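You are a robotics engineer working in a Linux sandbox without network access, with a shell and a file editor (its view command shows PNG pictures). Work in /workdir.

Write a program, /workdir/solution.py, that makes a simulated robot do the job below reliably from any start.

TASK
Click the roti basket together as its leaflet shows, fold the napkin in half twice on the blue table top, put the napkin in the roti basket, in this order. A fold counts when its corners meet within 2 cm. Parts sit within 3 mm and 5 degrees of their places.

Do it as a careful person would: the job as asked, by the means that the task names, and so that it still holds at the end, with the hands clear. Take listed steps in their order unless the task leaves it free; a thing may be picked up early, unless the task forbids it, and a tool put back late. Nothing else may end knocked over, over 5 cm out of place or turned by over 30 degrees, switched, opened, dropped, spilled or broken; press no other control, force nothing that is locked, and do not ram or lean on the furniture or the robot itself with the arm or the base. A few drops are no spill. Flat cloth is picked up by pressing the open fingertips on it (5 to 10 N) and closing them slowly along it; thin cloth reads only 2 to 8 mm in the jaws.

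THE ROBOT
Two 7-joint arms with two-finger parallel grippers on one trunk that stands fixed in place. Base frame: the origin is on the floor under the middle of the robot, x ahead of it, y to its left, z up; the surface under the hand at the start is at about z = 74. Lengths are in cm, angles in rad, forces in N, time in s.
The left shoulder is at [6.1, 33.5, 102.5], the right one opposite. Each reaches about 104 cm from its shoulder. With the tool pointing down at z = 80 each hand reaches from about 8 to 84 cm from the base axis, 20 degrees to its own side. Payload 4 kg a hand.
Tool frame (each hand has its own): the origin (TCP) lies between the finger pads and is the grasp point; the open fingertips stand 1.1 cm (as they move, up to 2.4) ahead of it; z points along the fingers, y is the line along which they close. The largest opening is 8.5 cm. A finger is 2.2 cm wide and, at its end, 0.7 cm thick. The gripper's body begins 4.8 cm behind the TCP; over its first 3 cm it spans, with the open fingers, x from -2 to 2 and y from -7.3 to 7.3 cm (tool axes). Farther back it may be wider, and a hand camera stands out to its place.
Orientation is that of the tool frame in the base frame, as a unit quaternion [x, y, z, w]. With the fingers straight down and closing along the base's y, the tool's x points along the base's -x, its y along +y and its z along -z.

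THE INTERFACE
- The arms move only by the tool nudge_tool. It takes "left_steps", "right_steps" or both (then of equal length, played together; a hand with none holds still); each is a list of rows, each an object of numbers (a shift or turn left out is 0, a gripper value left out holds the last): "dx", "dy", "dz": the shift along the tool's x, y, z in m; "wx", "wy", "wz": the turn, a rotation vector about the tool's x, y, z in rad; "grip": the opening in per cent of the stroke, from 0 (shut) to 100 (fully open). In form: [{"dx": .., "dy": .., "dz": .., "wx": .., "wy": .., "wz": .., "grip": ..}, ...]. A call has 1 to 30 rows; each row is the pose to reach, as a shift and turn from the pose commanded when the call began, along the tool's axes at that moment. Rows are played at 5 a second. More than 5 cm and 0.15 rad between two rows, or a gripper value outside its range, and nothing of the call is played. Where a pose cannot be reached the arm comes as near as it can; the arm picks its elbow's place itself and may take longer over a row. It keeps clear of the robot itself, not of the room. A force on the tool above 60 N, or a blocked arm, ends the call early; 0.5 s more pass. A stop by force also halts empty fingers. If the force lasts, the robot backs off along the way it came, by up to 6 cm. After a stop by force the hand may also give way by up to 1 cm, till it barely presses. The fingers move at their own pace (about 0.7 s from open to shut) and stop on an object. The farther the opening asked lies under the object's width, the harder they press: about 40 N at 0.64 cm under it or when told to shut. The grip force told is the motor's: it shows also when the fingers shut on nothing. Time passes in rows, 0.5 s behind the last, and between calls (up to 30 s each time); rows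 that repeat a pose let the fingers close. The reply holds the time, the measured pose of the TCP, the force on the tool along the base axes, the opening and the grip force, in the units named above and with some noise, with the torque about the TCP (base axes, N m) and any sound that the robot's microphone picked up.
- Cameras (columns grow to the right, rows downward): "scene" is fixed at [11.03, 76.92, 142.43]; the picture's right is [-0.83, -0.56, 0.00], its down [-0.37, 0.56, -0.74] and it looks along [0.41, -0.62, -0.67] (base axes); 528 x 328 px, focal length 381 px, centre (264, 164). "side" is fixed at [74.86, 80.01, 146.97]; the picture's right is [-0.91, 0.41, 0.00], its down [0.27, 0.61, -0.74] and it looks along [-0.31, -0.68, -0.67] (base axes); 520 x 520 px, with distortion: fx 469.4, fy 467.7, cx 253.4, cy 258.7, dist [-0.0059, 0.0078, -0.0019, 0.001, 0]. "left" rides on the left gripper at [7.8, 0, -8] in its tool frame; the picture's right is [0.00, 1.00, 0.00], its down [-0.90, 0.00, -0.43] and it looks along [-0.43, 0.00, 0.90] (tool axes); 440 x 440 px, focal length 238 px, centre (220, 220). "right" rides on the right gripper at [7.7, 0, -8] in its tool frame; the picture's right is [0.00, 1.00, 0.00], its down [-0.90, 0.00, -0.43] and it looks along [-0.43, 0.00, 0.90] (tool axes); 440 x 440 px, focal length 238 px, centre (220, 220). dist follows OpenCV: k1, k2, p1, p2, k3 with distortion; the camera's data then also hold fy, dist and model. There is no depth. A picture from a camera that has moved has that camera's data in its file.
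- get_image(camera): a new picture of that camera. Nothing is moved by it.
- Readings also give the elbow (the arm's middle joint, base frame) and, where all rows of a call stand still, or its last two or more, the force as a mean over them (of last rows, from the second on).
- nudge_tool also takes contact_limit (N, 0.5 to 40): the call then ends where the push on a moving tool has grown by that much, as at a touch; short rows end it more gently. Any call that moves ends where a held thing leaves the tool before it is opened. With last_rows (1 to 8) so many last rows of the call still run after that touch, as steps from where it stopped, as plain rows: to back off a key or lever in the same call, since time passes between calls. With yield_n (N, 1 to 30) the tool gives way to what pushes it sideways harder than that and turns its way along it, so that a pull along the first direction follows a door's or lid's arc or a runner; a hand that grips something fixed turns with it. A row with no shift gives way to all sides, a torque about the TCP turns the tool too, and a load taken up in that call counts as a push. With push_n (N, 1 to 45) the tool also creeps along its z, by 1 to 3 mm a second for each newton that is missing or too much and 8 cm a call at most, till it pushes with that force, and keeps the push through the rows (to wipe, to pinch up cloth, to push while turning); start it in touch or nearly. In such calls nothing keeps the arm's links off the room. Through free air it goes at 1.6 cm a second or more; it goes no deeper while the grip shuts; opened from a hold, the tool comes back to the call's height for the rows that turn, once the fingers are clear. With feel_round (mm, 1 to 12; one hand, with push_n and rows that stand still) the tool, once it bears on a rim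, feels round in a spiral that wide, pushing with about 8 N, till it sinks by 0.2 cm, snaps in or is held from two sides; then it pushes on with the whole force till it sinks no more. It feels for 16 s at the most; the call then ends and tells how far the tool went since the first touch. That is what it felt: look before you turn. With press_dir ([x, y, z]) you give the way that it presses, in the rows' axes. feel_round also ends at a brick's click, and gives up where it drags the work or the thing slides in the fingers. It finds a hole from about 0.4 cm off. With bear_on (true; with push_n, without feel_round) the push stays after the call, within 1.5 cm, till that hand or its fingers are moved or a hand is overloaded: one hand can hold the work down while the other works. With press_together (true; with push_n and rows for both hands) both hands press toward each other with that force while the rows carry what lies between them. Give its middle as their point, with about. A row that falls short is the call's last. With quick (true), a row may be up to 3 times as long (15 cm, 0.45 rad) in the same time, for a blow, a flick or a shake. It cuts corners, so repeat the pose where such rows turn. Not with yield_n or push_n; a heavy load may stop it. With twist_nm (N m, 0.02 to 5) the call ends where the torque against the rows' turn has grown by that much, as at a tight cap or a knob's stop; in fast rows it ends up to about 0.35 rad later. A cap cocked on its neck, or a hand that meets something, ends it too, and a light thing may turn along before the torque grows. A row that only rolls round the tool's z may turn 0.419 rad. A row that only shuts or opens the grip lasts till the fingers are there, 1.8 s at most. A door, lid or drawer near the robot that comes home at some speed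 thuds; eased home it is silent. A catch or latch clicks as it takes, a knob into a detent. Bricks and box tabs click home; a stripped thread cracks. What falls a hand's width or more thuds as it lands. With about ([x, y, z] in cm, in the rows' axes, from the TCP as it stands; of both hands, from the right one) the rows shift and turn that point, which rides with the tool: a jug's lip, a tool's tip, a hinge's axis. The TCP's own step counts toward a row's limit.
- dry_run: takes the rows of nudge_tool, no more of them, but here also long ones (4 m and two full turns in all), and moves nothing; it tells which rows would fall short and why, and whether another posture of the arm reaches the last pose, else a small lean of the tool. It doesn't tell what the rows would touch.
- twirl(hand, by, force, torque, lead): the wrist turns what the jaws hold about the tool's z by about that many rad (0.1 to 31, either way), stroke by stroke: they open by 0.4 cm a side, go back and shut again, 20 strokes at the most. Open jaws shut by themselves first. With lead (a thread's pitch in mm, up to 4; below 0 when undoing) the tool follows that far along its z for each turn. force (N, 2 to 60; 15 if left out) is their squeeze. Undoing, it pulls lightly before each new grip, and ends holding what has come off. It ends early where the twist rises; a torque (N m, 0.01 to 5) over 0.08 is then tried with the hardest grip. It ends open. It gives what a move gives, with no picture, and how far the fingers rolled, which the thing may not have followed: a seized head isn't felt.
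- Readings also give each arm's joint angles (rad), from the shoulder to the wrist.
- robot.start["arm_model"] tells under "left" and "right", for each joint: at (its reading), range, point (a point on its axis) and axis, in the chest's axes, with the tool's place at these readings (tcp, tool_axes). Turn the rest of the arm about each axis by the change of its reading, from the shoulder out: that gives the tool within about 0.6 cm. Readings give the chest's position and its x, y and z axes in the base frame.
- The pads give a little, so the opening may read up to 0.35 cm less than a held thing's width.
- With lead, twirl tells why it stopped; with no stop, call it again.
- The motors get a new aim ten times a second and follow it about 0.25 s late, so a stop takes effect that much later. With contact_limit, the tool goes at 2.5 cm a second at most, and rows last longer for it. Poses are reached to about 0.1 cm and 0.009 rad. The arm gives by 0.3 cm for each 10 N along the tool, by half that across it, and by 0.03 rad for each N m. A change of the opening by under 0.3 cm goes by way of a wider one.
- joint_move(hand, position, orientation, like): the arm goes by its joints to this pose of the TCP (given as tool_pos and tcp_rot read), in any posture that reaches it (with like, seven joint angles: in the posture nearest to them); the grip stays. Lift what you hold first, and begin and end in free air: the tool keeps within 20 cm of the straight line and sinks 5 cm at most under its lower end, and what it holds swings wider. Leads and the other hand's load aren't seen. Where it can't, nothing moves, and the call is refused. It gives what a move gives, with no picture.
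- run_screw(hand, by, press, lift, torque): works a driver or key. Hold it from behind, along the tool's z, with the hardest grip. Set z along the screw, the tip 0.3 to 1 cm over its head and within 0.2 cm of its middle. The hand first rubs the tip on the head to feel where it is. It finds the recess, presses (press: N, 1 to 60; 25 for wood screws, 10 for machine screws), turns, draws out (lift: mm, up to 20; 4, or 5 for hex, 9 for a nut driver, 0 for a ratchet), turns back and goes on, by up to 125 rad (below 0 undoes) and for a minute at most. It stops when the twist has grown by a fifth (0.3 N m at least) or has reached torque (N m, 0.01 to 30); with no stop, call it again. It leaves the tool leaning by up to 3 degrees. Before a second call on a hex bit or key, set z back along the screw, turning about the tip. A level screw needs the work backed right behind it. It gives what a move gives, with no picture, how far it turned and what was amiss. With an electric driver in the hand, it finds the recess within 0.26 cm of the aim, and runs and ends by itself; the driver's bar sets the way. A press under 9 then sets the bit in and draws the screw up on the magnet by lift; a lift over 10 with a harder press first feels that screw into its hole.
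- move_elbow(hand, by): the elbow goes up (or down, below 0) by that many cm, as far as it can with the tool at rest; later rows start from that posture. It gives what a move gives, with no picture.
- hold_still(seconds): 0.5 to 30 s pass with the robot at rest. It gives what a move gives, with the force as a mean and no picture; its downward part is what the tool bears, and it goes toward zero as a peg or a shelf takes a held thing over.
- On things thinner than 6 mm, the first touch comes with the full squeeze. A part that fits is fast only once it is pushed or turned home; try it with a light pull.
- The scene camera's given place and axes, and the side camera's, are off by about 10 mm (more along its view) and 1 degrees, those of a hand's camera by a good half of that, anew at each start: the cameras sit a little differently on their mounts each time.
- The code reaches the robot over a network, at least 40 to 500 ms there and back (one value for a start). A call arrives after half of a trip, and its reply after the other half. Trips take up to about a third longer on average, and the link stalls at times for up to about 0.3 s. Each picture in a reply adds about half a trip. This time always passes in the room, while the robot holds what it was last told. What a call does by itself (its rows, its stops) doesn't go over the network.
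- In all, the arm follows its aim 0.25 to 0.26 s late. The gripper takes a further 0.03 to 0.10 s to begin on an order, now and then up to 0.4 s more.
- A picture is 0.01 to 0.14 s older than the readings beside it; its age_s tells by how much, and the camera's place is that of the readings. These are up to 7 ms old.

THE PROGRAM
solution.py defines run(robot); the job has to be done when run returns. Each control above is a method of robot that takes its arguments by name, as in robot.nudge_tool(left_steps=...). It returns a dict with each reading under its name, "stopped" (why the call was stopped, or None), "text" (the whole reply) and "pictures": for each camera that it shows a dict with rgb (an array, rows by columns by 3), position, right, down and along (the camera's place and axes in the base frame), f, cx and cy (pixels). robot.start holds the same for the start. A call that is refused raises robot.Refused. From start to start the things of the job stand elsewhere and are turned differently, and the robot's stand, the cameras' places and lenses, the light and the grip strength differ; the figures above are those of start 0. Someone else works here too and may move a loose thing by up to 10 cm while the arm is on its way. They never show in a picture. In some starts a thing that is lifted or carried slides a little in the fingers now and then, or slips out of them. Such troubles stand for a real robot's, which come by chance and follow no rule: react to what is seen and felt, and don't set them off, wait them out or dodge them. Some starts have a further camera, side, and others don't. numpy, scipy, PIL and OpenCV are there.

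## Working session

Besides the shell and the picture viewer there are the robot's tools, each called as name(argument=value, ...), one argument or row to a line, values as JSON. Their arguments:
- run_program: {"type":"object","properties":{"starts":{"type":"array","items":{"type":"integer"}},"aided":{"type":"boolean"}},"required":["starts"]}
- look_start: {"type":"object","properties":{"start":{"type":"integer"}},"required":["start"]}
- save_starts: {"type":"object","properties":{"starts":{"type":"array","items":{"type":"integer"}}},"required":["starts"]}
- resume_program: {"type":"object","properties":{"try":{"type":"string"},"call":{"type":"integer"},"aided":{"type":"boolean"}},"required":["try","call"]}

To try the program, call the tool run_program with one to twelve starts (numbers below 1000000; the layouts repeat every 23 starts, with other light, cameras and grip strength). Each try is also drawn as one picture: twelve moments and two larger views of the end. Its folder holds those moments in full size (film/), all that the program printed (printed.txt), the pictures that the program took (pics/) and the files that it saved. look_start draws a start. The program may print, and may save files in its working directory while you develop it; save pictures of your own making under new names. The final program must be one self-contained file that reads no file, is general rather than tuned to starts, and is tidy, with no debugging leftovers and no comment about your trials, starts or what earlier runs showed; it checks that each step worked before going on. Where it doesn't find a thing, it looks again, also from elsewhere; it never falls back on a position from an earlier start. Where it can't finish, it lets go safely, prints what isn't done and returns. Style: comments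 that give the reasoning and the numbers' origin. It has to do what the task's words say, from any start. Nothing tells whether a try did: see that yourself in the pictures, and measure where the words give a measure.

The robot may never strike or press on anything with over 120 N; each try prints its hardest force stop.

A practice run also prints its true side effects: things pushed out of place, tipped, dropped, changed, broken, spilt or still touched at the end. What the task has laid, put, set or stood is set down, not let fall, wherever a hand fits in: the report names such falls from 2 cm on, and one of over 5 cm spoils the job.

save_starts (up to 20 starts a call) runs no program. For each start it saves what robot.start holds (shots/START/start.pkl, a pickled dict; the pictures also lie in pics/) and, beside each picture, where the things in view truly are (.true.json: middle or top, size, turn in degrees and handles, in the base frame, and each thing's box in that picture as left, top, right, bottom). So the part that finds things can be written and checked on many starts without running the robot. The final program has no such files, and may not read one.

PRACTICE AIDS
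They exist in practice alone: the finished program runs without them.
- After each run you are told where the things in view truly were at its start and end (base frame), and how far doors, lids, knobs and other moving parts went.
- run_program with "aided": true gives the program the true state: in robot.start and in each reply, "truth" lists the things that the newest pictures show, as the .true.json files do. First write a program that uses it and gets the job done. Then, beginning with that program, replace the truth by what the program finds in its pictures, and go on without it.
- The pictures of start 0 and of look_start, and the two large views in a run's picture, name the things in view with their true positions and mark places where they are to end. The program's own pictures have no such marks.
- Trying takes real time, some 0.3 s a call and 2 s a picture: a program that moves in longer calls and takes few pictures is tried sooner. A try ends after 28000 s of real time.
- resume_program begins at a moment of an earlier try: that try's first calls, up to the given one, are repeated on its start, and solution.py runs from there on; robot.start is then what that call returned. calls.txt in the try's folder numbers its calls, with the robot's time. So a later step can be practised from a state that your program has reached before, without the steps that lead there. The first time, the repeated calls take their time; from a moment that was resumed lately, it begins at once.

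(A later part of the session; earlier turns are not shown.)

View /workdir/v/m.png

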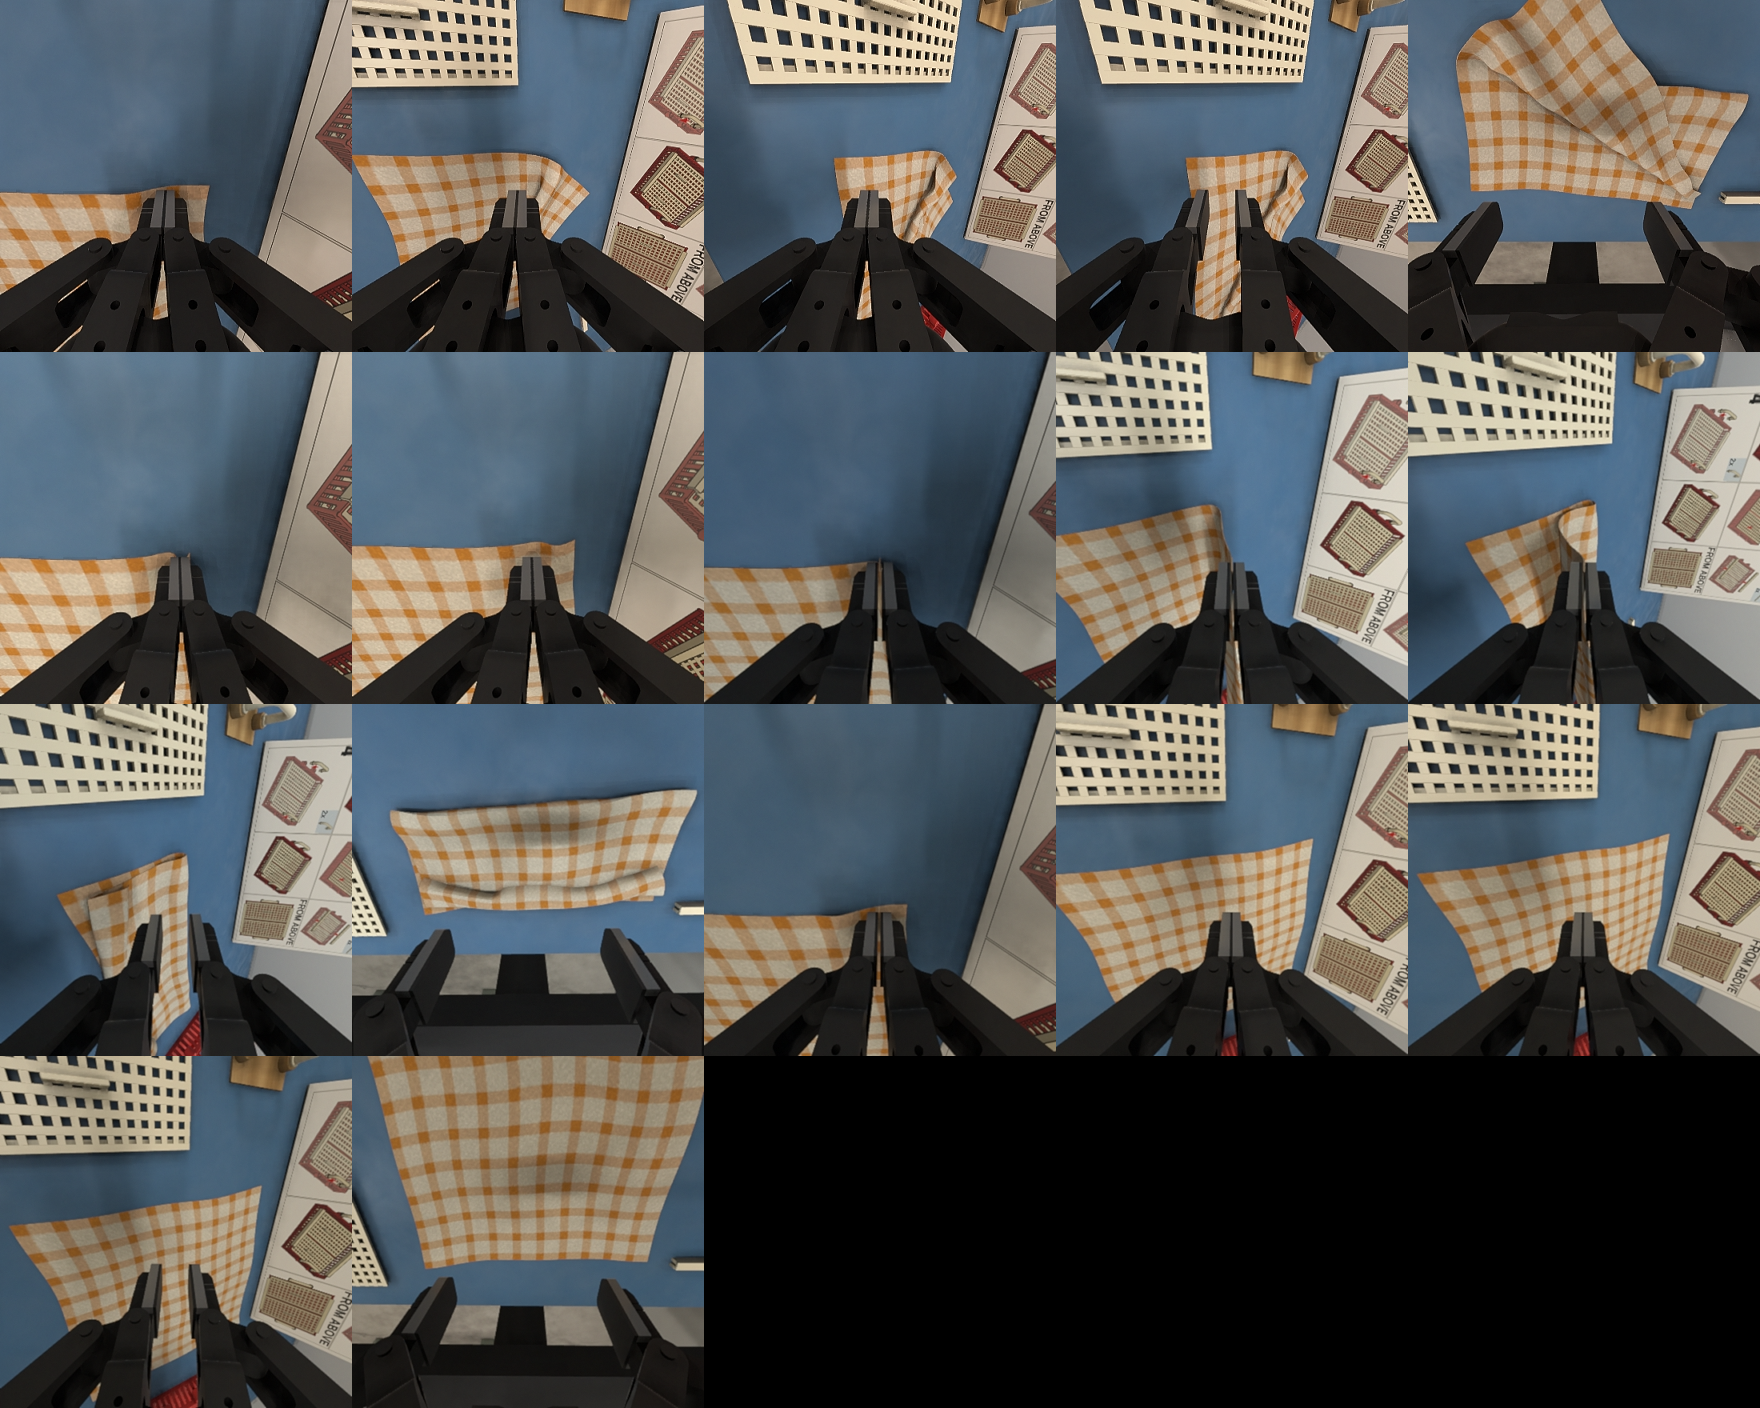

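```bash
cd /workdir; ls; cat base.py; cat e8.py
```

```text
base.py
caltest.py
crop.py
e1.py
e2.py
e3.py
e4.py
e5.py
e6.py
e7.py
e8.py
last.sh
mm.py
mont.py
pics
runs
shots
solution.py
start0
tab.py
v
import numpy as np, cv2, pickle, time
from scipy.spatial.transform import Rotation as Rot
SH={'left':np.array([6.1,33.5,102.5]),'right':np.array([6.1,-33.5,102.5])}
def unit(v): v=np.asarray(v,float); return v/np.linalg.norm(v)
def rz(d): return Rot.from_euler('z',d,degrees=True).as_matrix()
def down(yaw=0.0, lean=0.0, roll=0.0):
    R0=np.diag([-1.,1.,-1.])
    return rz(yaw)@Rot.from_euler('y',-lean,degrees=True).as_matrix()@Rot.from_euler('x',roll,degrees=True).as_matrix()@R0
def wrist(h,p,R):
    w=p-31.0*R[:,2]; v=w-SH[h]; d=np.linalg.norm(v); u=v/d; dd=min(d,73.4)
    a=(42.1**2-31.4**2+dd*dd)/(2*dd); up=unit(np.array([0,0,1.])-u*u[2])
    e=SH[h]+a*u+np.sqrt(42.1**2-a*a)*up
    f=R.T@(w-e)
    return d, np.arctan2(f[1],f[0])*(1 if h=='left' else -1)*-1
class B:
    def __init__(s,robot):
        s.r=robot; s.last=robot.start; s.n=0; s.log=[]; s.truth=robot.start.get('truth')
    def pose(s,h):
        return np.array(s.last[h+'_tool_pos'],float), Rot.from_quat(s.last[h+'_tcp_rot']).as_matrix()
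    def nudge(s,**k):
        s.last=s.r.nudge_tool(**k); return s.last
    def path(s,h,pp,RR,step,rstep=0.14,long=False):
        p0,R0=s.pose(h)
        w=Rot.from_matrix(R0.T@RR).as_rotvec()
        z0,z1=R0[:,2],RR[:,2]; c=np.cross(z0,z1); sw=c/max(np.linalg.norm(c),1e-9)*np.arctan2(np.linalg.norm(c),z0@z1)
        tw=Rot.from_matrix((Rot.from_rotvec(sw).as_matrix()@R0).T@RR).as_rotvec()[2]
        if long: tw-=np.sign(tw)*2*np.pi
        n=max(1,int(np.ceil(max(np.linalg.norm(pp-p0)/step,np.hypot(np.linalg.norm(sw),tw)/rstep))))
        return [(p0+(pp-p0)*f,Rot.from_rotvec(sw*f).as_matrix()@R0@Rot.from_rotvec([0,0,tw*f]).as_matrix()) for f in np.arange(1,n+1)/n]
    def rows(s,h,poses,grip=None):
        p0,R0=s.pose(h); out=[]; wl=np.zeros(3)
        for p,R in poses:
            w=Rot.from_matrix(R0.T@R).as_rotvec(); n=np.linalg.norm(w)
            if n>1e-6:
                w2=w-2*np.pi*w/n
                if np.linalg.norm(w2-wl)<np.linalg.norm(w-wl): w=w2
            wl=w
            r=dict(zip(('dx','dy','dz','wx','wy','wz'),map(float,np.r_[R0.T@(p-p0)/100,w])))
            if grip is not None: r['grip']=float(grip)
            out.append(r)
        return out
    def move(s,h,p=None,R=None,grip=None,step=4.0,hold=0,**k):
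        p0,R0=s.pose(h)
        p=p0 if p is None else np.array(p,float); R=R0 if R is None else R
        long=False
        if np.linalg.norm(Rot.from_matrix(R0.T@R).as_rotvec())>0.3:
            for long in (False,True,False):
                t=s.r.dry_run(**{h+'_steps':s.rows(h,s.path(h,p,R,10,0.5,long))})
                if 'every row' in t['text']: break
                print('dry',long,t['text'])
        P=s.path(h,p,R,step,long=long)
        P+=[P[-1]]*hold
        while P:
            n=len(P) if len(P)<=21 else 20
            s.nudge(**{h+'_steps':s.rows(h,P[:n],grip)},**k); P=P[n:]
            if s.last['stopped']: break
        return s.last
    def fine(s,h,p,R,grip=None):
        s.move(h,p,R,grip); return s.move(h,p,R)
    def grip(s,h,g): return s.nudge(**{h+'_steps':[{'grip':g}]})
    def say(s,h,tag=''):
        r=s.last; extra=[l for l in r['text'].split('\n') if not l.startswith(('left_','right_','chest','t:','left j','right j'))]
        print(tag,r['t'],r[h+'_tool_pos'],r[h+'_tcp_rot'],'F',r[h+'_wrist_force'],'T',r[h+'_wrist_torque'],'op',r[h+'_opening'],r[h+'_grasp_force'],'j7',r[h+'_joint angles'][6],(r['stopped'] or '')[:40],[e[:200] for e in extra if not e.startswith('stopped')])
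    def pic(s,c,name=None):
        r=s.r.get_image(camera=c); p=r['pictures'][c]
        if r.get('truth'): s.truth=r['truth']
        if name:
            cv2.imwrite(name+'.png',p['rgb'][...,::-1])
            pickle.dump(dict(cam=c,pic=p,pose={h:s.pose(h) for h in('left','right')},truth=r.get('truth'),reply={k:v for k,v in r.items() if k!='pictures'},last={k:v for k,v in s.last.items() if k!='pictures'}),open(name+'.pkl','wb'))
        return p

def tr(b,name): return [(t.get('centre'),t.get('yaw'),t.get('tilt')) for t in b.truth if t['name']==name and 'centre' in t]
def touch(b,h,z,lim=3,**k):
    p,R=b.pose(h); return b.move(h,[p[0],p[1],z],R,step=0.25,contact_limit=lim,**k)
def both(b,PL,PR,gl=None,gr=None,**k):
    while PL:
        n=min(len(PL),30)
        b.nudge(left_steps=b.rows('left',PL[:n],gl),right_steps=b.rows('right',PR[:n],gr),**k); PL=PL[n:]; PR=PR[n:]
def nap(b,name=None):
    b.pic('side',name)
    t=[t for t in b.truth if t['name']=='napkin']
    if t: print(name,t[0]['own_corners'],t[0]['top_z'],t[0].get('lies_open'),{k:v for k,v in t[0].items() if k not in('name','centre','corners','top_z','own_corners','lies_open','box')}); return np.array(t[0]['own_corners'])
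import os,sys
def variant():
    sys.stdout=open('log.txt','w',buffering=1)
    return int(os.getcwd().split('start')[-1])//23
def multi(b,P,g=None,**k):
    n=len(next(iter(P.values()))); i=0
    while i<n:
        b.nudge(**{h+'_steps':b.rows(h,P[h][i:i+30],g) for h in P},**k); i+=30
        if b.last['stopped']: print('STOP',b.last['stopped']); break
def pinch(b,spots,W,F=7,n=10):
    g=W/0.0853
    for h,(p,R) in spots.items():
        b.move(h,[*p[:2],86],R,grip=g); b.fine(h,[*p[:2],77.3],R); touch(b,h,74.5)
    b.nudge(**{h+'_steps':[{}]*5 for h in spots},push_n=F)
    rows=[{}]*2+[{'grip':x} for x in np.linspace(g,0,n)]+[{'grip':0}]*3
    b.nudge(**{h+'_steps':rows for h in spots},push_n=F)
    for h in spots: b.say(h,'pinched')
def errs(c): return np.round([np.linalg.norm(c[i,:2]-c[j,:2]) for i,j in((0,3),(1,2),(0,1),(2,3))],1)
def run(robot):
    k=variant(); b=B(robot)
    W,F,W2,F2=[(4.5,7,5,8),(5.5,7,6.5,8),(4.5,7,6,15),(6.5,7,8,10)][k%4]; print('variant',k,W,F,W2,F2)
    A,Bc,C,D=nap(b)
    ml,mr=(A+D)/2,(Bc+C)/2; u=unit(mr-ml); yaw=np.degrees(np.arctan2(u[1],u[0]))
    S={'left':(ml+3*u,down(yaw)),'right':(mr-3*u,down(yaw+180))}
    pinch(b,S,W,F); b.pic('left','n1'); nap(b)
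    def lay(S,d,shift,H=18.0,run=22.0):
        multi(b,{h:[(np.array([*p[:2],76.5])+np.array([*(shift*f),H*f]),R) for f in np.linspace(0.03,1,20)] for h,(p,R) in S.items()})
        nap(b,f'up{len(S)}')
        multi(b,{h:[(np.array([*p[:2],76.5])+np.array([*(shift+d*run*f),H+(0.6-H)*f]),R) for f in np.linspace(0.03,1,28)] for h,(p,R) in S.items()})
        nap(b,f'dn{len(S)}')
        E={h:b.pose(h) for h in S}
        multi(b,{h:[E[h]]*3 for h in S},g=25)
        multi(b,{h:[(E[h][0]+np.array([*(d*4*f),2.5*f]),E[h][1]) for f in np.linspace(0.1,1,8)] for h in S})
        multi(b,{h:[(E[h][0]+np.array([*(d*4),2.5+8*f]),E[h][1]) for f in np.linspace(0.3,1,3)] for h in S})
    lay(S,np.array([-1.,0]),np.array([9.,0]))
    b.move('right',[45,-35,95],down(90)); b.move('left',[52,-3,88],down(180),grip=100); b.pic('left','f1'); c=nap(b); print('ERR1',errs(c))
    b.move('left',[45,30,95],down(180))
    m=c.mean(0); u=unit((c[1]+c[2]-c[0]-c[3])*[1,1,0]); v=np.array([-u[1],u[0],0]); yaw=np.degrees(np.arctan2(v[1],v[0]))
    S={'right':(m-7.0*v,down(yaw+180))}
    pinch(b,S,W2,F2); b.pic('right','n2')
    lay(S,u[:2],-u[:2]*15)
    b.move('right',[52,-3,88],down(180),grip=100); b.pic('right','f2'); c=nap(b); print('ERR2',errs(c))
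```

```bash
cd /workdir; ls runs; ls runs/013_start0; cat mont.py mm.py crop.py last.sh; cat caltest.py; cat e5.py
```

```text
002_start1
004_start0
005_start0
006_start0
007_start0
008_start0
009_start0
010_start0
011_start0
012_start0
012_start23
012_start46
012_start69
013_start0
013_start23
013_start46
013_start69
calls.txt
dn1.pkl
dn1.png
dn2.pkl
dn2.png
f1.pkl
f1.png
f2.pkl
f2.png
film
film.png
log.txt
n1.pkl
n1.png
n2.pkl
n2.png
pics
printed.txt
solution.py
up1.pkl
up1.png
up2.pkl
up2.png
import sys, cv2, numpy as np
def montage(files, out, cols, scale=1.0):
    ims=[cv2.imread(f) if isinstance(f,str) else f for f in files]
    ims=[i for i in ims if i is not None]
    if scale!=1: ims=[cv2.resize(i,None,fx=scale,fy=scale,interpolation=cv2.INTER_CUBIC) for i in ims]
    h=max(i.shape[0] for i in ims); w=max(i.shape[1] for i in ims)
    rows=(len(ims)+cols-1)//cols
    M=np.zeros((rows*h,cols*w,3),np.uint8)
    for k,i in enumerate(ims):
        M[k//cols*h:k//cols*h+i.shape[0],k%cols*w:k%cols*w+i.shape[1]]=i
    cv2.imwrite(out,M)
if __name__=='__main__':
    montage(sys.argv[4:],sys.argv[1],int(sys.argv[2]),float(sys.argv[3]))
import sys,cv2
from mont import montage
ims=[cv2.rotate(cv2.imread(f),cv2.ROTATE_180) for f in sys.argv[4:]]
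montage(ims,sys.argv[1],int(sys.argv[2]),float(sys.argv[3]))
import sys,cv2
from mont import montage
ims=[]
for f in sys.argv[3:]:
    i=cv2.imread(f)
    if i.shape[0]==520: i=cv2.resize(i[130:350,70:290],(440,440),interpolation=cv2.INTER_CUBIC)
    ims.append(i)
montage(ims,sys.argv[1],int(sys.argv[2]),0.85)
ls -d /workdir/runs/* | sort -V | tail -$1
import pickle,glob,sys,numpy as np,cv2
from scipy.spatial.transform import Rotation as Rot
from scipy.optimize import least_squares
NOMR=Rot.from_euler('xyz',[-25.5,0,90],degrees=True).as_matrix(); NOMP=np.array([7.75,0,-8.0])
class V:
    def __init__(s,d,src):
        p=d['pic']; s.rgb=p['rgb']; s.f=p['f']; s.c=np.array([p['cx'],p['cy']])-0.5
        s.P,s.R=d['pose'][d['cam']]
        if src=='cam':
            s.p0=np.array(p['position']); s.C0=Rot.from_matrix(np.c_[p['right'],p['down'],p['along']]).as_matrix()
        else:
            s.p0=s.P+s.R@NOMP; s.C0=s.R@NOMR
        s.set(np.zeros(6))
    def set(s,x):
        s.p=s.p0+s.C0@x[:3]; s.C=s.C0@Rot.from_rotvec(x[3:6]).as_matrix()
    def proj(s,X):
        q=(X-s.p)@s.C; return q[...,:2]/q[...,2:]*s.f+s.c
    def back(s,uv,z):
        d=np.concatenate([(uv-s.c)/s.f,np.ones(uv.shape[:-1]+(1,))],-1)@s.C.T
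        return s.p+d*((z-s.p[2])/d[...,2])[...,None]
def ortho(v,o,n,res,z):
    g=np.arange(n)*res
    X=np.stack(np.broadcast_arrays(o[0]+g[:,None],o[1]+g[None,:],z),-1)
    uv=v.proj(X).astype(np.float32)
    return cv2.remap(v.rgb,uv[...,0],uv[...,1],cv2.INTER_LINEAR)
def matches(vs,o,z,rad,res=0.1,n=340,h=14):
    F=[];M=[]
    for v in vs:
        im=ortho(v,o,n,res,z).astype(np.float32)
        ok=(im.max(-1)>60).astype(np.uint8)
        g=np.log(im[...,2]+10); g=cv2.GaussianBlur(g,(0,0),1.0)-cv2.GaussianBlur(g,(0,0),6)
        F.append(g); M.append(cv2.erode(ok,np.ones((2*h+17,)*2,np.uint8),borderValue=0))
    out=[]
    for i in range(len(vs)):
        for j in range(i+1,len(vs)):
            if rad>5 and j>i+2: continue
            for a in range(h+rad+1,n-h-rad-1,20):
                for b in range(h+rad+1,n-h-rad-1,20):
                    if not(M[i][a,b] and M[j][a,b]): continue
                    t=F[i][a-h:a+h+1,b-h:b+h+1]
                    if t.std()<0.03: continue
                    r=cv2.matchTemplate(F[j][a-h-rad:a+h+rad+1,b-h-rad:b+h+rad+1],t,cv2.TM_CCOEFF_NORMED)
                    u,w=np.unravel_index(r.argmax(),r.shape)
                    if r[u,w]<0.8 or min(u,w)==0 or max(u,w)==2*rad: continue
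                    du=0.5*(r[u-1,w]-r[u+1,w])/(r[u-1,w]-2*r[u,w]+r[u+1,w]); dw=0.5*(r[u,w-1]-r[u,w+1])/(r[u,w-1]-2*r[u,w]+r[u,w+1])
                    A=np.array([o[0]+a*res,o[1]+b*res,z]); Bq=A+[(u-rad+du)*res,(w-rad+dw)*res,0]
                    out.append((i,j,*vs[i].proj(A),*vs[j].proj(Bq)))
    return np.array(out)
def solve(vs,m,x,fixz=None):
    I=m[:,0].astype(int);J=m[:,1].astype(int)
    def res(x):
        A=np.zeros((len(m),3));Bq=A.copy()
        z=x[6] if fixz is None else fixz
        for k,v in enumerate(vs):
            v.set(x); A[I==k]=v.back(m[I==k,2:4],z); Bq[J==k]=v.back(m[J==k,4:6],z)
        return (A-Bq)[:,:2].ravel()
    r=least_squares(res,x,loss='soft_l1',f_scale=0.03,x_scale=[1,1,1,.03,.03,.03,1]); e=res(r.x).reshape(-1,2)
    return r.x,e
if __name__=='__main__':
  for h in('left','right'):
    for src in('cam','tool'):
        vs=[V(pickle.load(open(f,'rb')),src) for f in sorted(glob.glob(f'{sys.argv[1]}/cal_{h}*.pkl'))]
        x=np.r_[np.zeros(6),74.15]; o=np.array([57.6-17,-2.8-17])
        for rad in(14,5,3):
            m=matches(vs,o,x[6],rad); x,e=solve(vs,m,x)
        print(h,src,len(m),np.round(x[:3],3),np.round(np.degrees(x[3:6]),2),round(x[6],3),'med err',np.median(np.linalg.norm(e,axis=1)).round(4))
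        print('   in tool', np.round([v.R.T@(v.p-v.P) for v in vs],2).mean(0))
def run(robot):
    b=B(robot)
    b.move('right',[45,-35,95],down(-90),grip=35)
    h='left'; c=np.array([68.0,26.8,79.5])
    R=down(180,-42); G=c+[-3.0,0,-0.8]; p=G-1.7*R[:,2]
    b.move(h,[55,26.8,95],down(180),grip=35); b.say(h); print(b.last['left_joint angles'])
    b.move(h,p-5*R[:,2],R); b.say(h); print(b.last['left_joint angles'],b.last['left_elbow']); b.pic(h,'h_pre')
    b.fine(h,p,R); b.grip(h,0); b.say(h,'grip'); b.move(h,p+[0,0,3],R,step=0.5); b.say(h,'lift'); b.pic(h,'h_held'); print(tr(b,'basket handle'))
    c2=np.array([52,0,83.]); T=rz(-90)
    b.move(h,c2+T@(p-c),T@R); b.fine(h,c2+T@(p-c),T@R); b.say(h,'over'); print(b.last['left_joint angles'],b.last['left_elbow'])
    h='right'; R2=down(90,35); q=c2-1.7*R2[:,2]
    b.move(h,q-8*R2[:,2],R2); b.say(h); print(b.last['right_joint angles']); b.pic(h,'h_see'); print(tr(b,'basket handle'))
    print(robot.dry_run(right_steps=[{'dz':0.04},{'dz':0.08}])['text'])
    b.move(h,q,R2,step=1,contact_limit=4); b.say(h,'at'); b.pic(h,'h_at'); b.pic('side','h_s'); b.pic('left','h_l')
    b.grip(h,0); b.say(h,'grip'); b.say('left'); b.grip('left',35); p,R=b.pose('left'); b.move('left',p-6*R[:,2],R); b.pic(h,'h_got'); print(tr(b,'basket handle'))
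    b.move('left',[45,30,95],down(90))
    for side in (1,):
        s=np.array([57.6,-38.0,0])+rz(-93)@[-11.0*side,0,0]; R3=down(-3,35); print(s)
        b.move(h,s+[0,0,86]-1.7*R3[:,2],R3); b.fine(h,s+[0,0,84]-1.7*R3[:,2],R3); b.say(h); print(b.last['right_joint angles']); b.pic(h,'h_over'); print(tr(b,'basket handle'))
        touch(b,h,80,3); b.say(h,'in'); b.pic(h,'h_in'); print(tr(b,'basket handle'))
        for f in (5,10,15,20):
            b.nudge(right_steps=[{}]*8,push_n=f,press_dir=list(R3.T@[0,0,-1])); b.say(h,f'push{f}'); pass
        b.grip(h,35); p,R=b.pose(h); b.move(h,p-6*R[:,2],R); b.pic(h,'h_done'); print(tr(b,'basket handle'))
    h='right'; R=down(-93); s=np.array([57.6,-37.9,0])+rz(-93)@[0,-10.1,0]
    b.move(h,s+[0,0,88],R,grip=30); b.fine(h,s+[0,0,78],R); b.last=robot.hold_still(seconds=2); b.say(h,'tare'); b.grip(h,0); b.say(h,'grip')
    b.move(h,s+[0,0,81],R,step=0.5); b.last=robot.hold_still(seconds=2); b.say(h,'held'); b.pic(h,'b_held'); print(tr(b,'roti basket'),tr(b,'basket handle'))
```

```bash
cd /workdir; for d in runs/013_*; do echo $d; cut -c1-260 $d/log.txt; done; python crop.py v/m.png 4 runs/013_start0/{up1,dn1,up2,dn2}.png runs/013_start46/{up1,dn1,up2,dn2}.png
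```

```text
runs/013_start0
variant 0 4.5 7 5 8
None [[41.2, 12.2, 74.1], [42.6, -18.0, 74.1], [73.0, -17.3, 74.2], [71.6, 13.0, 74.1]] 74.2 1.0 {}
dry False left hand would fall short: row 4 (row 4: joint 6, 7 at its end (1 is at the shoulder); short by 3.8 cm and 0.332 rad; another posture of the arm reaches the last pose)
dry False right hand would fall short: row 3, 4 (row 3: joint 6, 7 at its end (1 is at the shoulder); short by 1.6 cm and 0.105 rad; another posture of the arm reaches the last pose)
pinched 40.2 [56.61, 9.47, 76.52] [0.688, 0.725, 0.001, 0.004] F [-0.2, 0.5, 8.2] T [0.08, 0.02, -0.02] op 0.21 39.7 j7 -1.634  []
pinched 40.2 [57.67, -14.66, 76.52] [0.723, -0.691, 0.002, -0.003] F [0.3, 1.0, 7.1] T [-0.04, 0.02, 0.02] op 0.31 4.7 j7 -1.745  []
None [[43.1, 12.2, 74.1], [44.8, -18.1, 74.1], [71.3, -17.2, 74.2], [69.5, 12.9, 74.1]] 75.5 0.9 {}
up2 [[64.6, 13.0, 78.0], [66.0, -17.2, 78.0], [67.4, -17.2, 78.1], [66.6, 12.1, 78.4]] 93.0 0.09 {}
dn2 [[56.9, 13.3, 74.1], [57.8, -17.0, 74.1], [58.4, -17.2, 74.3], [56.5, 13.0, 74.2]] 76.2 0.51 {}
None [[56.9, 13.3, 74.1], [57.8, -17.0, 74.1], [58.3, -17.1, 74.3], [56.5, 13.0, 74.2]] 75.6 0.53 {}
ERR1 [ 0.5  0.5 30.3 30.2]
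pinched 87.2 [50.46, -2.17, 76.57] [1.0, 0.02, 0.001, -0.002] F [0.2, -0.4, 8.5] T [-0.06, 0.01, -0.02] op 0.99 36.9 j7 -0.675  []
up1 [[54.4, 14.4, 74.1], [45.3, 3.4, 74.1], [55.5, 11.4, 77.9], [54.1, 15.6, 78.4]] 93.5 0.14 {}
dn1 [[52.1, 13.6, 74.1], [45.4, 1.4, 74.0], [57.1, 2.7, 74.1], [57.1, 3.4, 74.2]] 77.9 0.32 {}
None [[52.4, 12.3, 74.1], [45.2, 0.6, 74.0], [57.2, 2.0, 74.1], [57.4, 1.6, 74.2]] 77.9 0.34 {}
ERR2 [11.8 12.1 13.7  0.4]
runs/013_start23
variant 1 5.5 7 6.5 8
None [[41.2, 12.2, 74.1], [42.6, -18.0, 74.1], [73.0, -17.3, 74.2], [71.6, 13.0, 74.1]] 74.2 1.0 {}
dry False left hand would fall short: row 4 (row 4: joint 6, 7 at its end (1 is at the shoulder); short by 2.9 cm and 0.279 rad; another posture of the arm reaches the last pose)
dry False right hand would fall short: row 3, 4 (row 3: joint 6, 7 at its end (1 is at the shoulder); short by 0.6 cm and 0.035 rad; another posture of the arm reaches the last pose)
pinched 35.8 [56.58, 9.35, 76.52] [0.692, 0.722, -0.001, 0.002] F [-1.5, 0.0, 7.0] T [0.03, 0.02, 0.01] op 0.21 40.2 j7 -1.548  []
pinched 35.8 [57.85, -14.39, 76.54] [0.725, -0.689, 0.001, -0.002] F [0.4, 0.3, 8.1] T [-0.05, 0.05, -0.03] op 0.57 7.2 j7 -1.855  []
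None [[44.1, 12.6, 74.1], [45.0, -17.7, 74.1], [70.0, -18.3, 74.2], [70.8, 12.0, 74.1]] 76.1 0.88 {}
up2 [[64.5, 14.8, 79.6], [65.8, -15.3, 76.5], [66.9, -18.9, 79.6], [66.3, 10.8, 76.7]] 92.8 0.09 {}
dn2 [[54.8, 15.1, 74.1], [58.4, -14.9, 74.1], [56.2, -18.6, 74.2], [58.4, 11.4, 74.1]] 76.3 0.54 {}
None [[54.8, 15.1, 74.1], [58.6, -14.9, 74.1], [56.3, -18.7, 74.2], [58.4, 11.4, 74.1]] 75.5 0.56 {}
ERR1 [ 5.2  4.4 30.2 30.2]
pinched 80.5 [50.23, -1.92, 76.57] [1.0, 0.012, 0.001, -0.003] F [0.1, -1.9, 7.1] T [-0.04, 0.02, 0.01] op 0.38 4.8 j7 -0.805  []
up1 [[54.2, 14.0, 75.6], [55.4, 13.6, 79.2], [54.0, 12.4, 77.4], [56.0, 14.6, 80.1]] 94.4 0.1 {}
dn1 [[55.4, 6.4, 74.1], [56.2, 2.3, 74.2], [54.7, 3.3, 74.1], [58.2, 1.7, 74.1]] 78.0 0.29 {}
None [[55.4, 6.3, 74.1], [56.2, 2.3, 74.2], [54.7, 3.3, 74.1], [58.4, 1.5, 74.1]] 77.5 0.31 {}
ERR2 [5.7 1.8 4.1 4.1]
runs/013_start46
variant 2 4.5 7 6 15
None [[41.2, 12.2, 74.1], [42.6, -18.0, 74.1], [73.0, -17.3, 74.2], [71.6, 13.0, 74.1]] 74.2 1.0 {}
dry False left hand would fall short: row 4 (row 4: joint 7 at its end (1 is at the shoulder); short by 4.7 cm and 0.297 rad; another posture of the arm reaches the last pose)
pinched 31.8 [56.69, 9.45, 76.52] [0.691, 0.723, 0.005, 0.001] F [0.3, 0.6, 6.8] T [-0.06, 0.03, 0.03] op 0.2 21.7 j7 -1.564  []
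pinched 31.8 [57.78, -14.66, 76.53] [0.722, -0.691, 0.002, -0.001] F [-0.4, 0.4, 8.6] T [-0.08, 0.07, -0.02] op 0.15 40.0 j7 -1.51  []
None [[43.1, 12.2, 74.1], [44.8, -18.0, 74.1], [71.3, -17.2, 74.2], [69.6, 12.9, 74.1]] 75.5 0.91 {}
up2 [[65.0, 12.8, 77.9], [66.3, -17.4, 78.0], [67.5, -17.3, 78.1], [66.6, 11.9, 78.4]] 93.0 0.08 {}
dn2 [[56.6, 13.6, 74.1], [58.1, -16.6, 74.1], [58.4, -16.9, 74.3], [56.1, 13.2, 74.3]] 76.1 0.5 {}
None [[56.6, 13.7, 74.1], [58.2, -16.6, 74.1], [58.4, -16.9, 74.3], [56.1, 13.2, 74.3]] 75.6 0.53 {}
ERR1 [ 0.7  0.4 30.3 30.2]
pinched 73.7 [50.58, -1.94, 76.57] [0.999, 0.033, 0.006, -0.004] F [0.9, -0.2, 14.4] T [0.0, 0.07, -0.07] op 0.98 38.5 j7 -0.431  []
up1 [[54.5, 12.8, 74.1], [43.8, 3.4, 74.1], [54.9, 11.5, 77.5], [52.4, 15.6, 77.9]] 93.0 0.15 {}
dn1 [[52.9, 10.0, 74.1], [42.6, 1.0, 74.1], [54.9, 4.5, 74.1], [56.7, 3.3, 74.8]] 77.9 0.32 {}
None [[52.9, 10.0, 74.1], [42.6, 1.0, 74.1], [54.9, 4.6, 74.1], [56.8, 3.4, 74.5]] 77.8 0.36 {}
ERR2 [ 7.7 12.8 13.7  2.2]
runs/013_start69
variant 3 6.5 7 8 10
None [[41.2, 12.2, 74.1], [42.6, -18.0, 74.1], [73.0, -17.3, 74.2], [71.6, 13.0, 74.1]] 74.2 1.0 {}
dry False left hand would fall short: row 4 (row 4: joint 7 at its end (1 is at the shoulder); short by 3.3 cm and 0.279 rad; another posture of the arm reaches the last pose)
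dry False right hand would fall short: row 4 (row 4: joint 6, 7 at its end (1 is at the shoulder); short by 8.4 cm and 0.401 rad; another posture of the arm reaches the last pose)
pinched 32.4 [56.63, 9.54, 76.54] [0.693, 0.721, -0.001, 0.004] F [0.7, 0.0, 7.7] T [0.04, -0.01, 0.01] op 0.25 22.0 j7 -1.525  []
pinched 32.4 [57.65, -14.55, 76.52] [0.722, -0.692, 0.003, -0.002] F [-1.0, 0.7, 7.3] T [-0.07, 0.08, -0.02] op 0.24 31.6 j7 -2.426  []
None [[44.3, 12.3, 74.1], [46.1, -18.0, 74.1], [69.8, -17.1, 75.3], [67.8, 12.8, 74.1]] 76.0 0.81 {}
up2 [[65.0, 12.9, 79.6], [66.4, -17.1, 79.6], [76.0, -11.8, 87.0], [65.5, 10.9, 79.6]] 93.2 0.16 {}
dn2 [[54.7, 13.2, 74.1], [55.6, -17.0, 74.1], [56.5, -17.6, 74.2], [54.8, 12.5, 74.2]] 76.4 0.45 {}
None [[55.1, 12.8, 74.1], [54.2, -17.5, 74.1], [53.8, -18.8, 74.3], [55.7, 11.4, 74.2]] 75.5 0.52 {}
ERR1 [ 1.5  1.4 30.3 30.3]
dry False right hand would fall short: row 4 (row 4: joint 1 at its end (1 is at the shoulder); short by 1.1 cm and 0.052 rad; another posture of the arm reaches the last pose)
dry True right hand would fall short: row 3, 4, 5, 6, 7, 8, 9, 10 (row 3: joint 1, 7 at its end (1 is at the shoulder); short by 1.1 cm and 0.122 rad; another posture of the arm reaches the last pose)
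dry False right hand would fall short: row 4 (row 4: joint 1 at its end (1 is at the shoulder); short by 1.1 cm and 0.052 rad; another posture of the arm reaches the last pose)
pinched 79.3 [48.04, -3.37, 76.57] [0.999, -0.049, 0.004, -0.005] F [-1.7, 0.8, 11.2] T [0.01, 0.03, 0.04] op 0.86 3.6 j7 -1.663  []
up1 [[55.6, 9.0, 74.1], [54.8, -14.0, 74.1], [54.0, -15.1, 74.3], [56.0, 7.5, 74.2]] 78.1 0.38 {}
```

View /workdir/v/m.png

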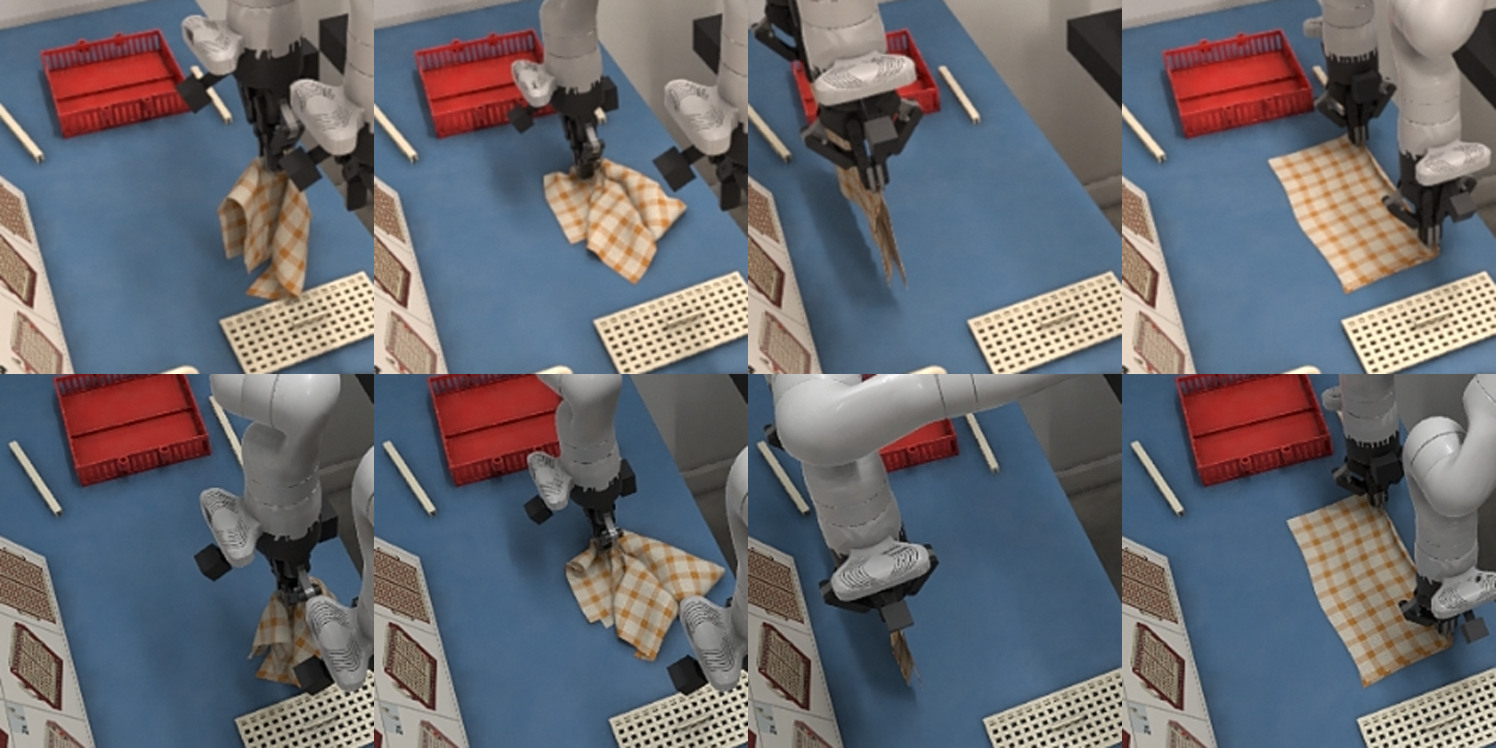

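```bash
cd /workdir; python mm.py v/m.png 4 0.9 runs/013_start0/{n1,f1,n2}.png runs/013_start23/{n1,f1,n2}.png runs/013_start69/{n1,f1}.png; cat e7.py | head -60
```

```text
import os
def run(robot):
    b=B(robot); print(os.getcwd(),time.time(),[k for k in os.environ if 'START' in k.upper()])
    import glob
    k=0
    while True:
        try: os.mkdir(f'/tmp/var_e7_{k}'); break
        except FileExistsError: k+=1
    W,IN,LEAN=[(4.0,0.5,45),(3.0,1.9,45),(2.0,1.3,45),(3.0,1.5,60)][k%4]; print('variant',k,W,IN,LEAN)
    A,Bc,C,D=nap(b)
    P={'left':D+[-IN,-1.6,0],'right':C+[-IN,1.6,0]}
    Q={'left':A+[0,-1.6,0],'right':Bc+[0,1.6,0]}
    RR={'left':down(-90),'right':down(90)}; g=W/0.0853
    for h in P:
        R=RR[h]
        b.move(h,[60,P[h][1],88],R,grip=g); b.move(h,[*P[h][:2],80],R); b.fine(h,[*P[h][:2],77],R); touch(b,h,75)
    b.pic('left','n_l0')
    b.nudge(left_steps=[{}]*5,right_steps=[{}]*5,push_n=7)
    rows=[{'grip':x} for x in np.linspace(g,0,10)]+[{'grip':0}]*3
    b.nudge(left_steps=[{}]*2+rows,right_steps=[{}]*2+rows,push_n=7); b.say('left'); b.say('right'); b.pic('left','n_l1'); nap(b)
    def pt(h,f):
        p=P[h]+(Q[h]-P[h])*f; L=np.linalg.norm(Q[h]-P[h])/2
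        Rf=Rot.from_euler('y',-LEAN*f,degrees=True).as_matrix()@RR[h]
        tip=np.array([p[0],p[1],74.3+0.7*L*np.sin(np.pi*f)**0.8+1.2*f])
        return tip-2.4*Rf[:,2],Rf
    for k,fs in enumerate([np.linspace(0.02,0.5,20),np.linspace(0.52,0.999,22)]):
        both(b,[pt('left',f) for f in fs],[pt('right',f) for f in fs]); b.pic('left',f'n_l{k+2}'); b.say('left'); print([t['own_corners'] for t in b.truth if t['name']=='napkin'])
    rows=[{'grip':g} for g in np.linspace(0,20,4)]
    b.nudge(left_steps=rows,right_steps=rows); b.pic('left','n_l4')
    rows=[{'dz':-0.01*i} for i in range(1,9)]
    b.nudge(left_steps=rows,right_steps=rows)
    b.move('right',[45,-35,95],down(90)); b.move('left',[50,-2,88],down(180),grip=100); b.pic('left','n_l5'); c=nap(b); print('ERR',np.linalg.norm(c[0]-c[3]),np.linalg.norm(c[1]-c[2]))
```

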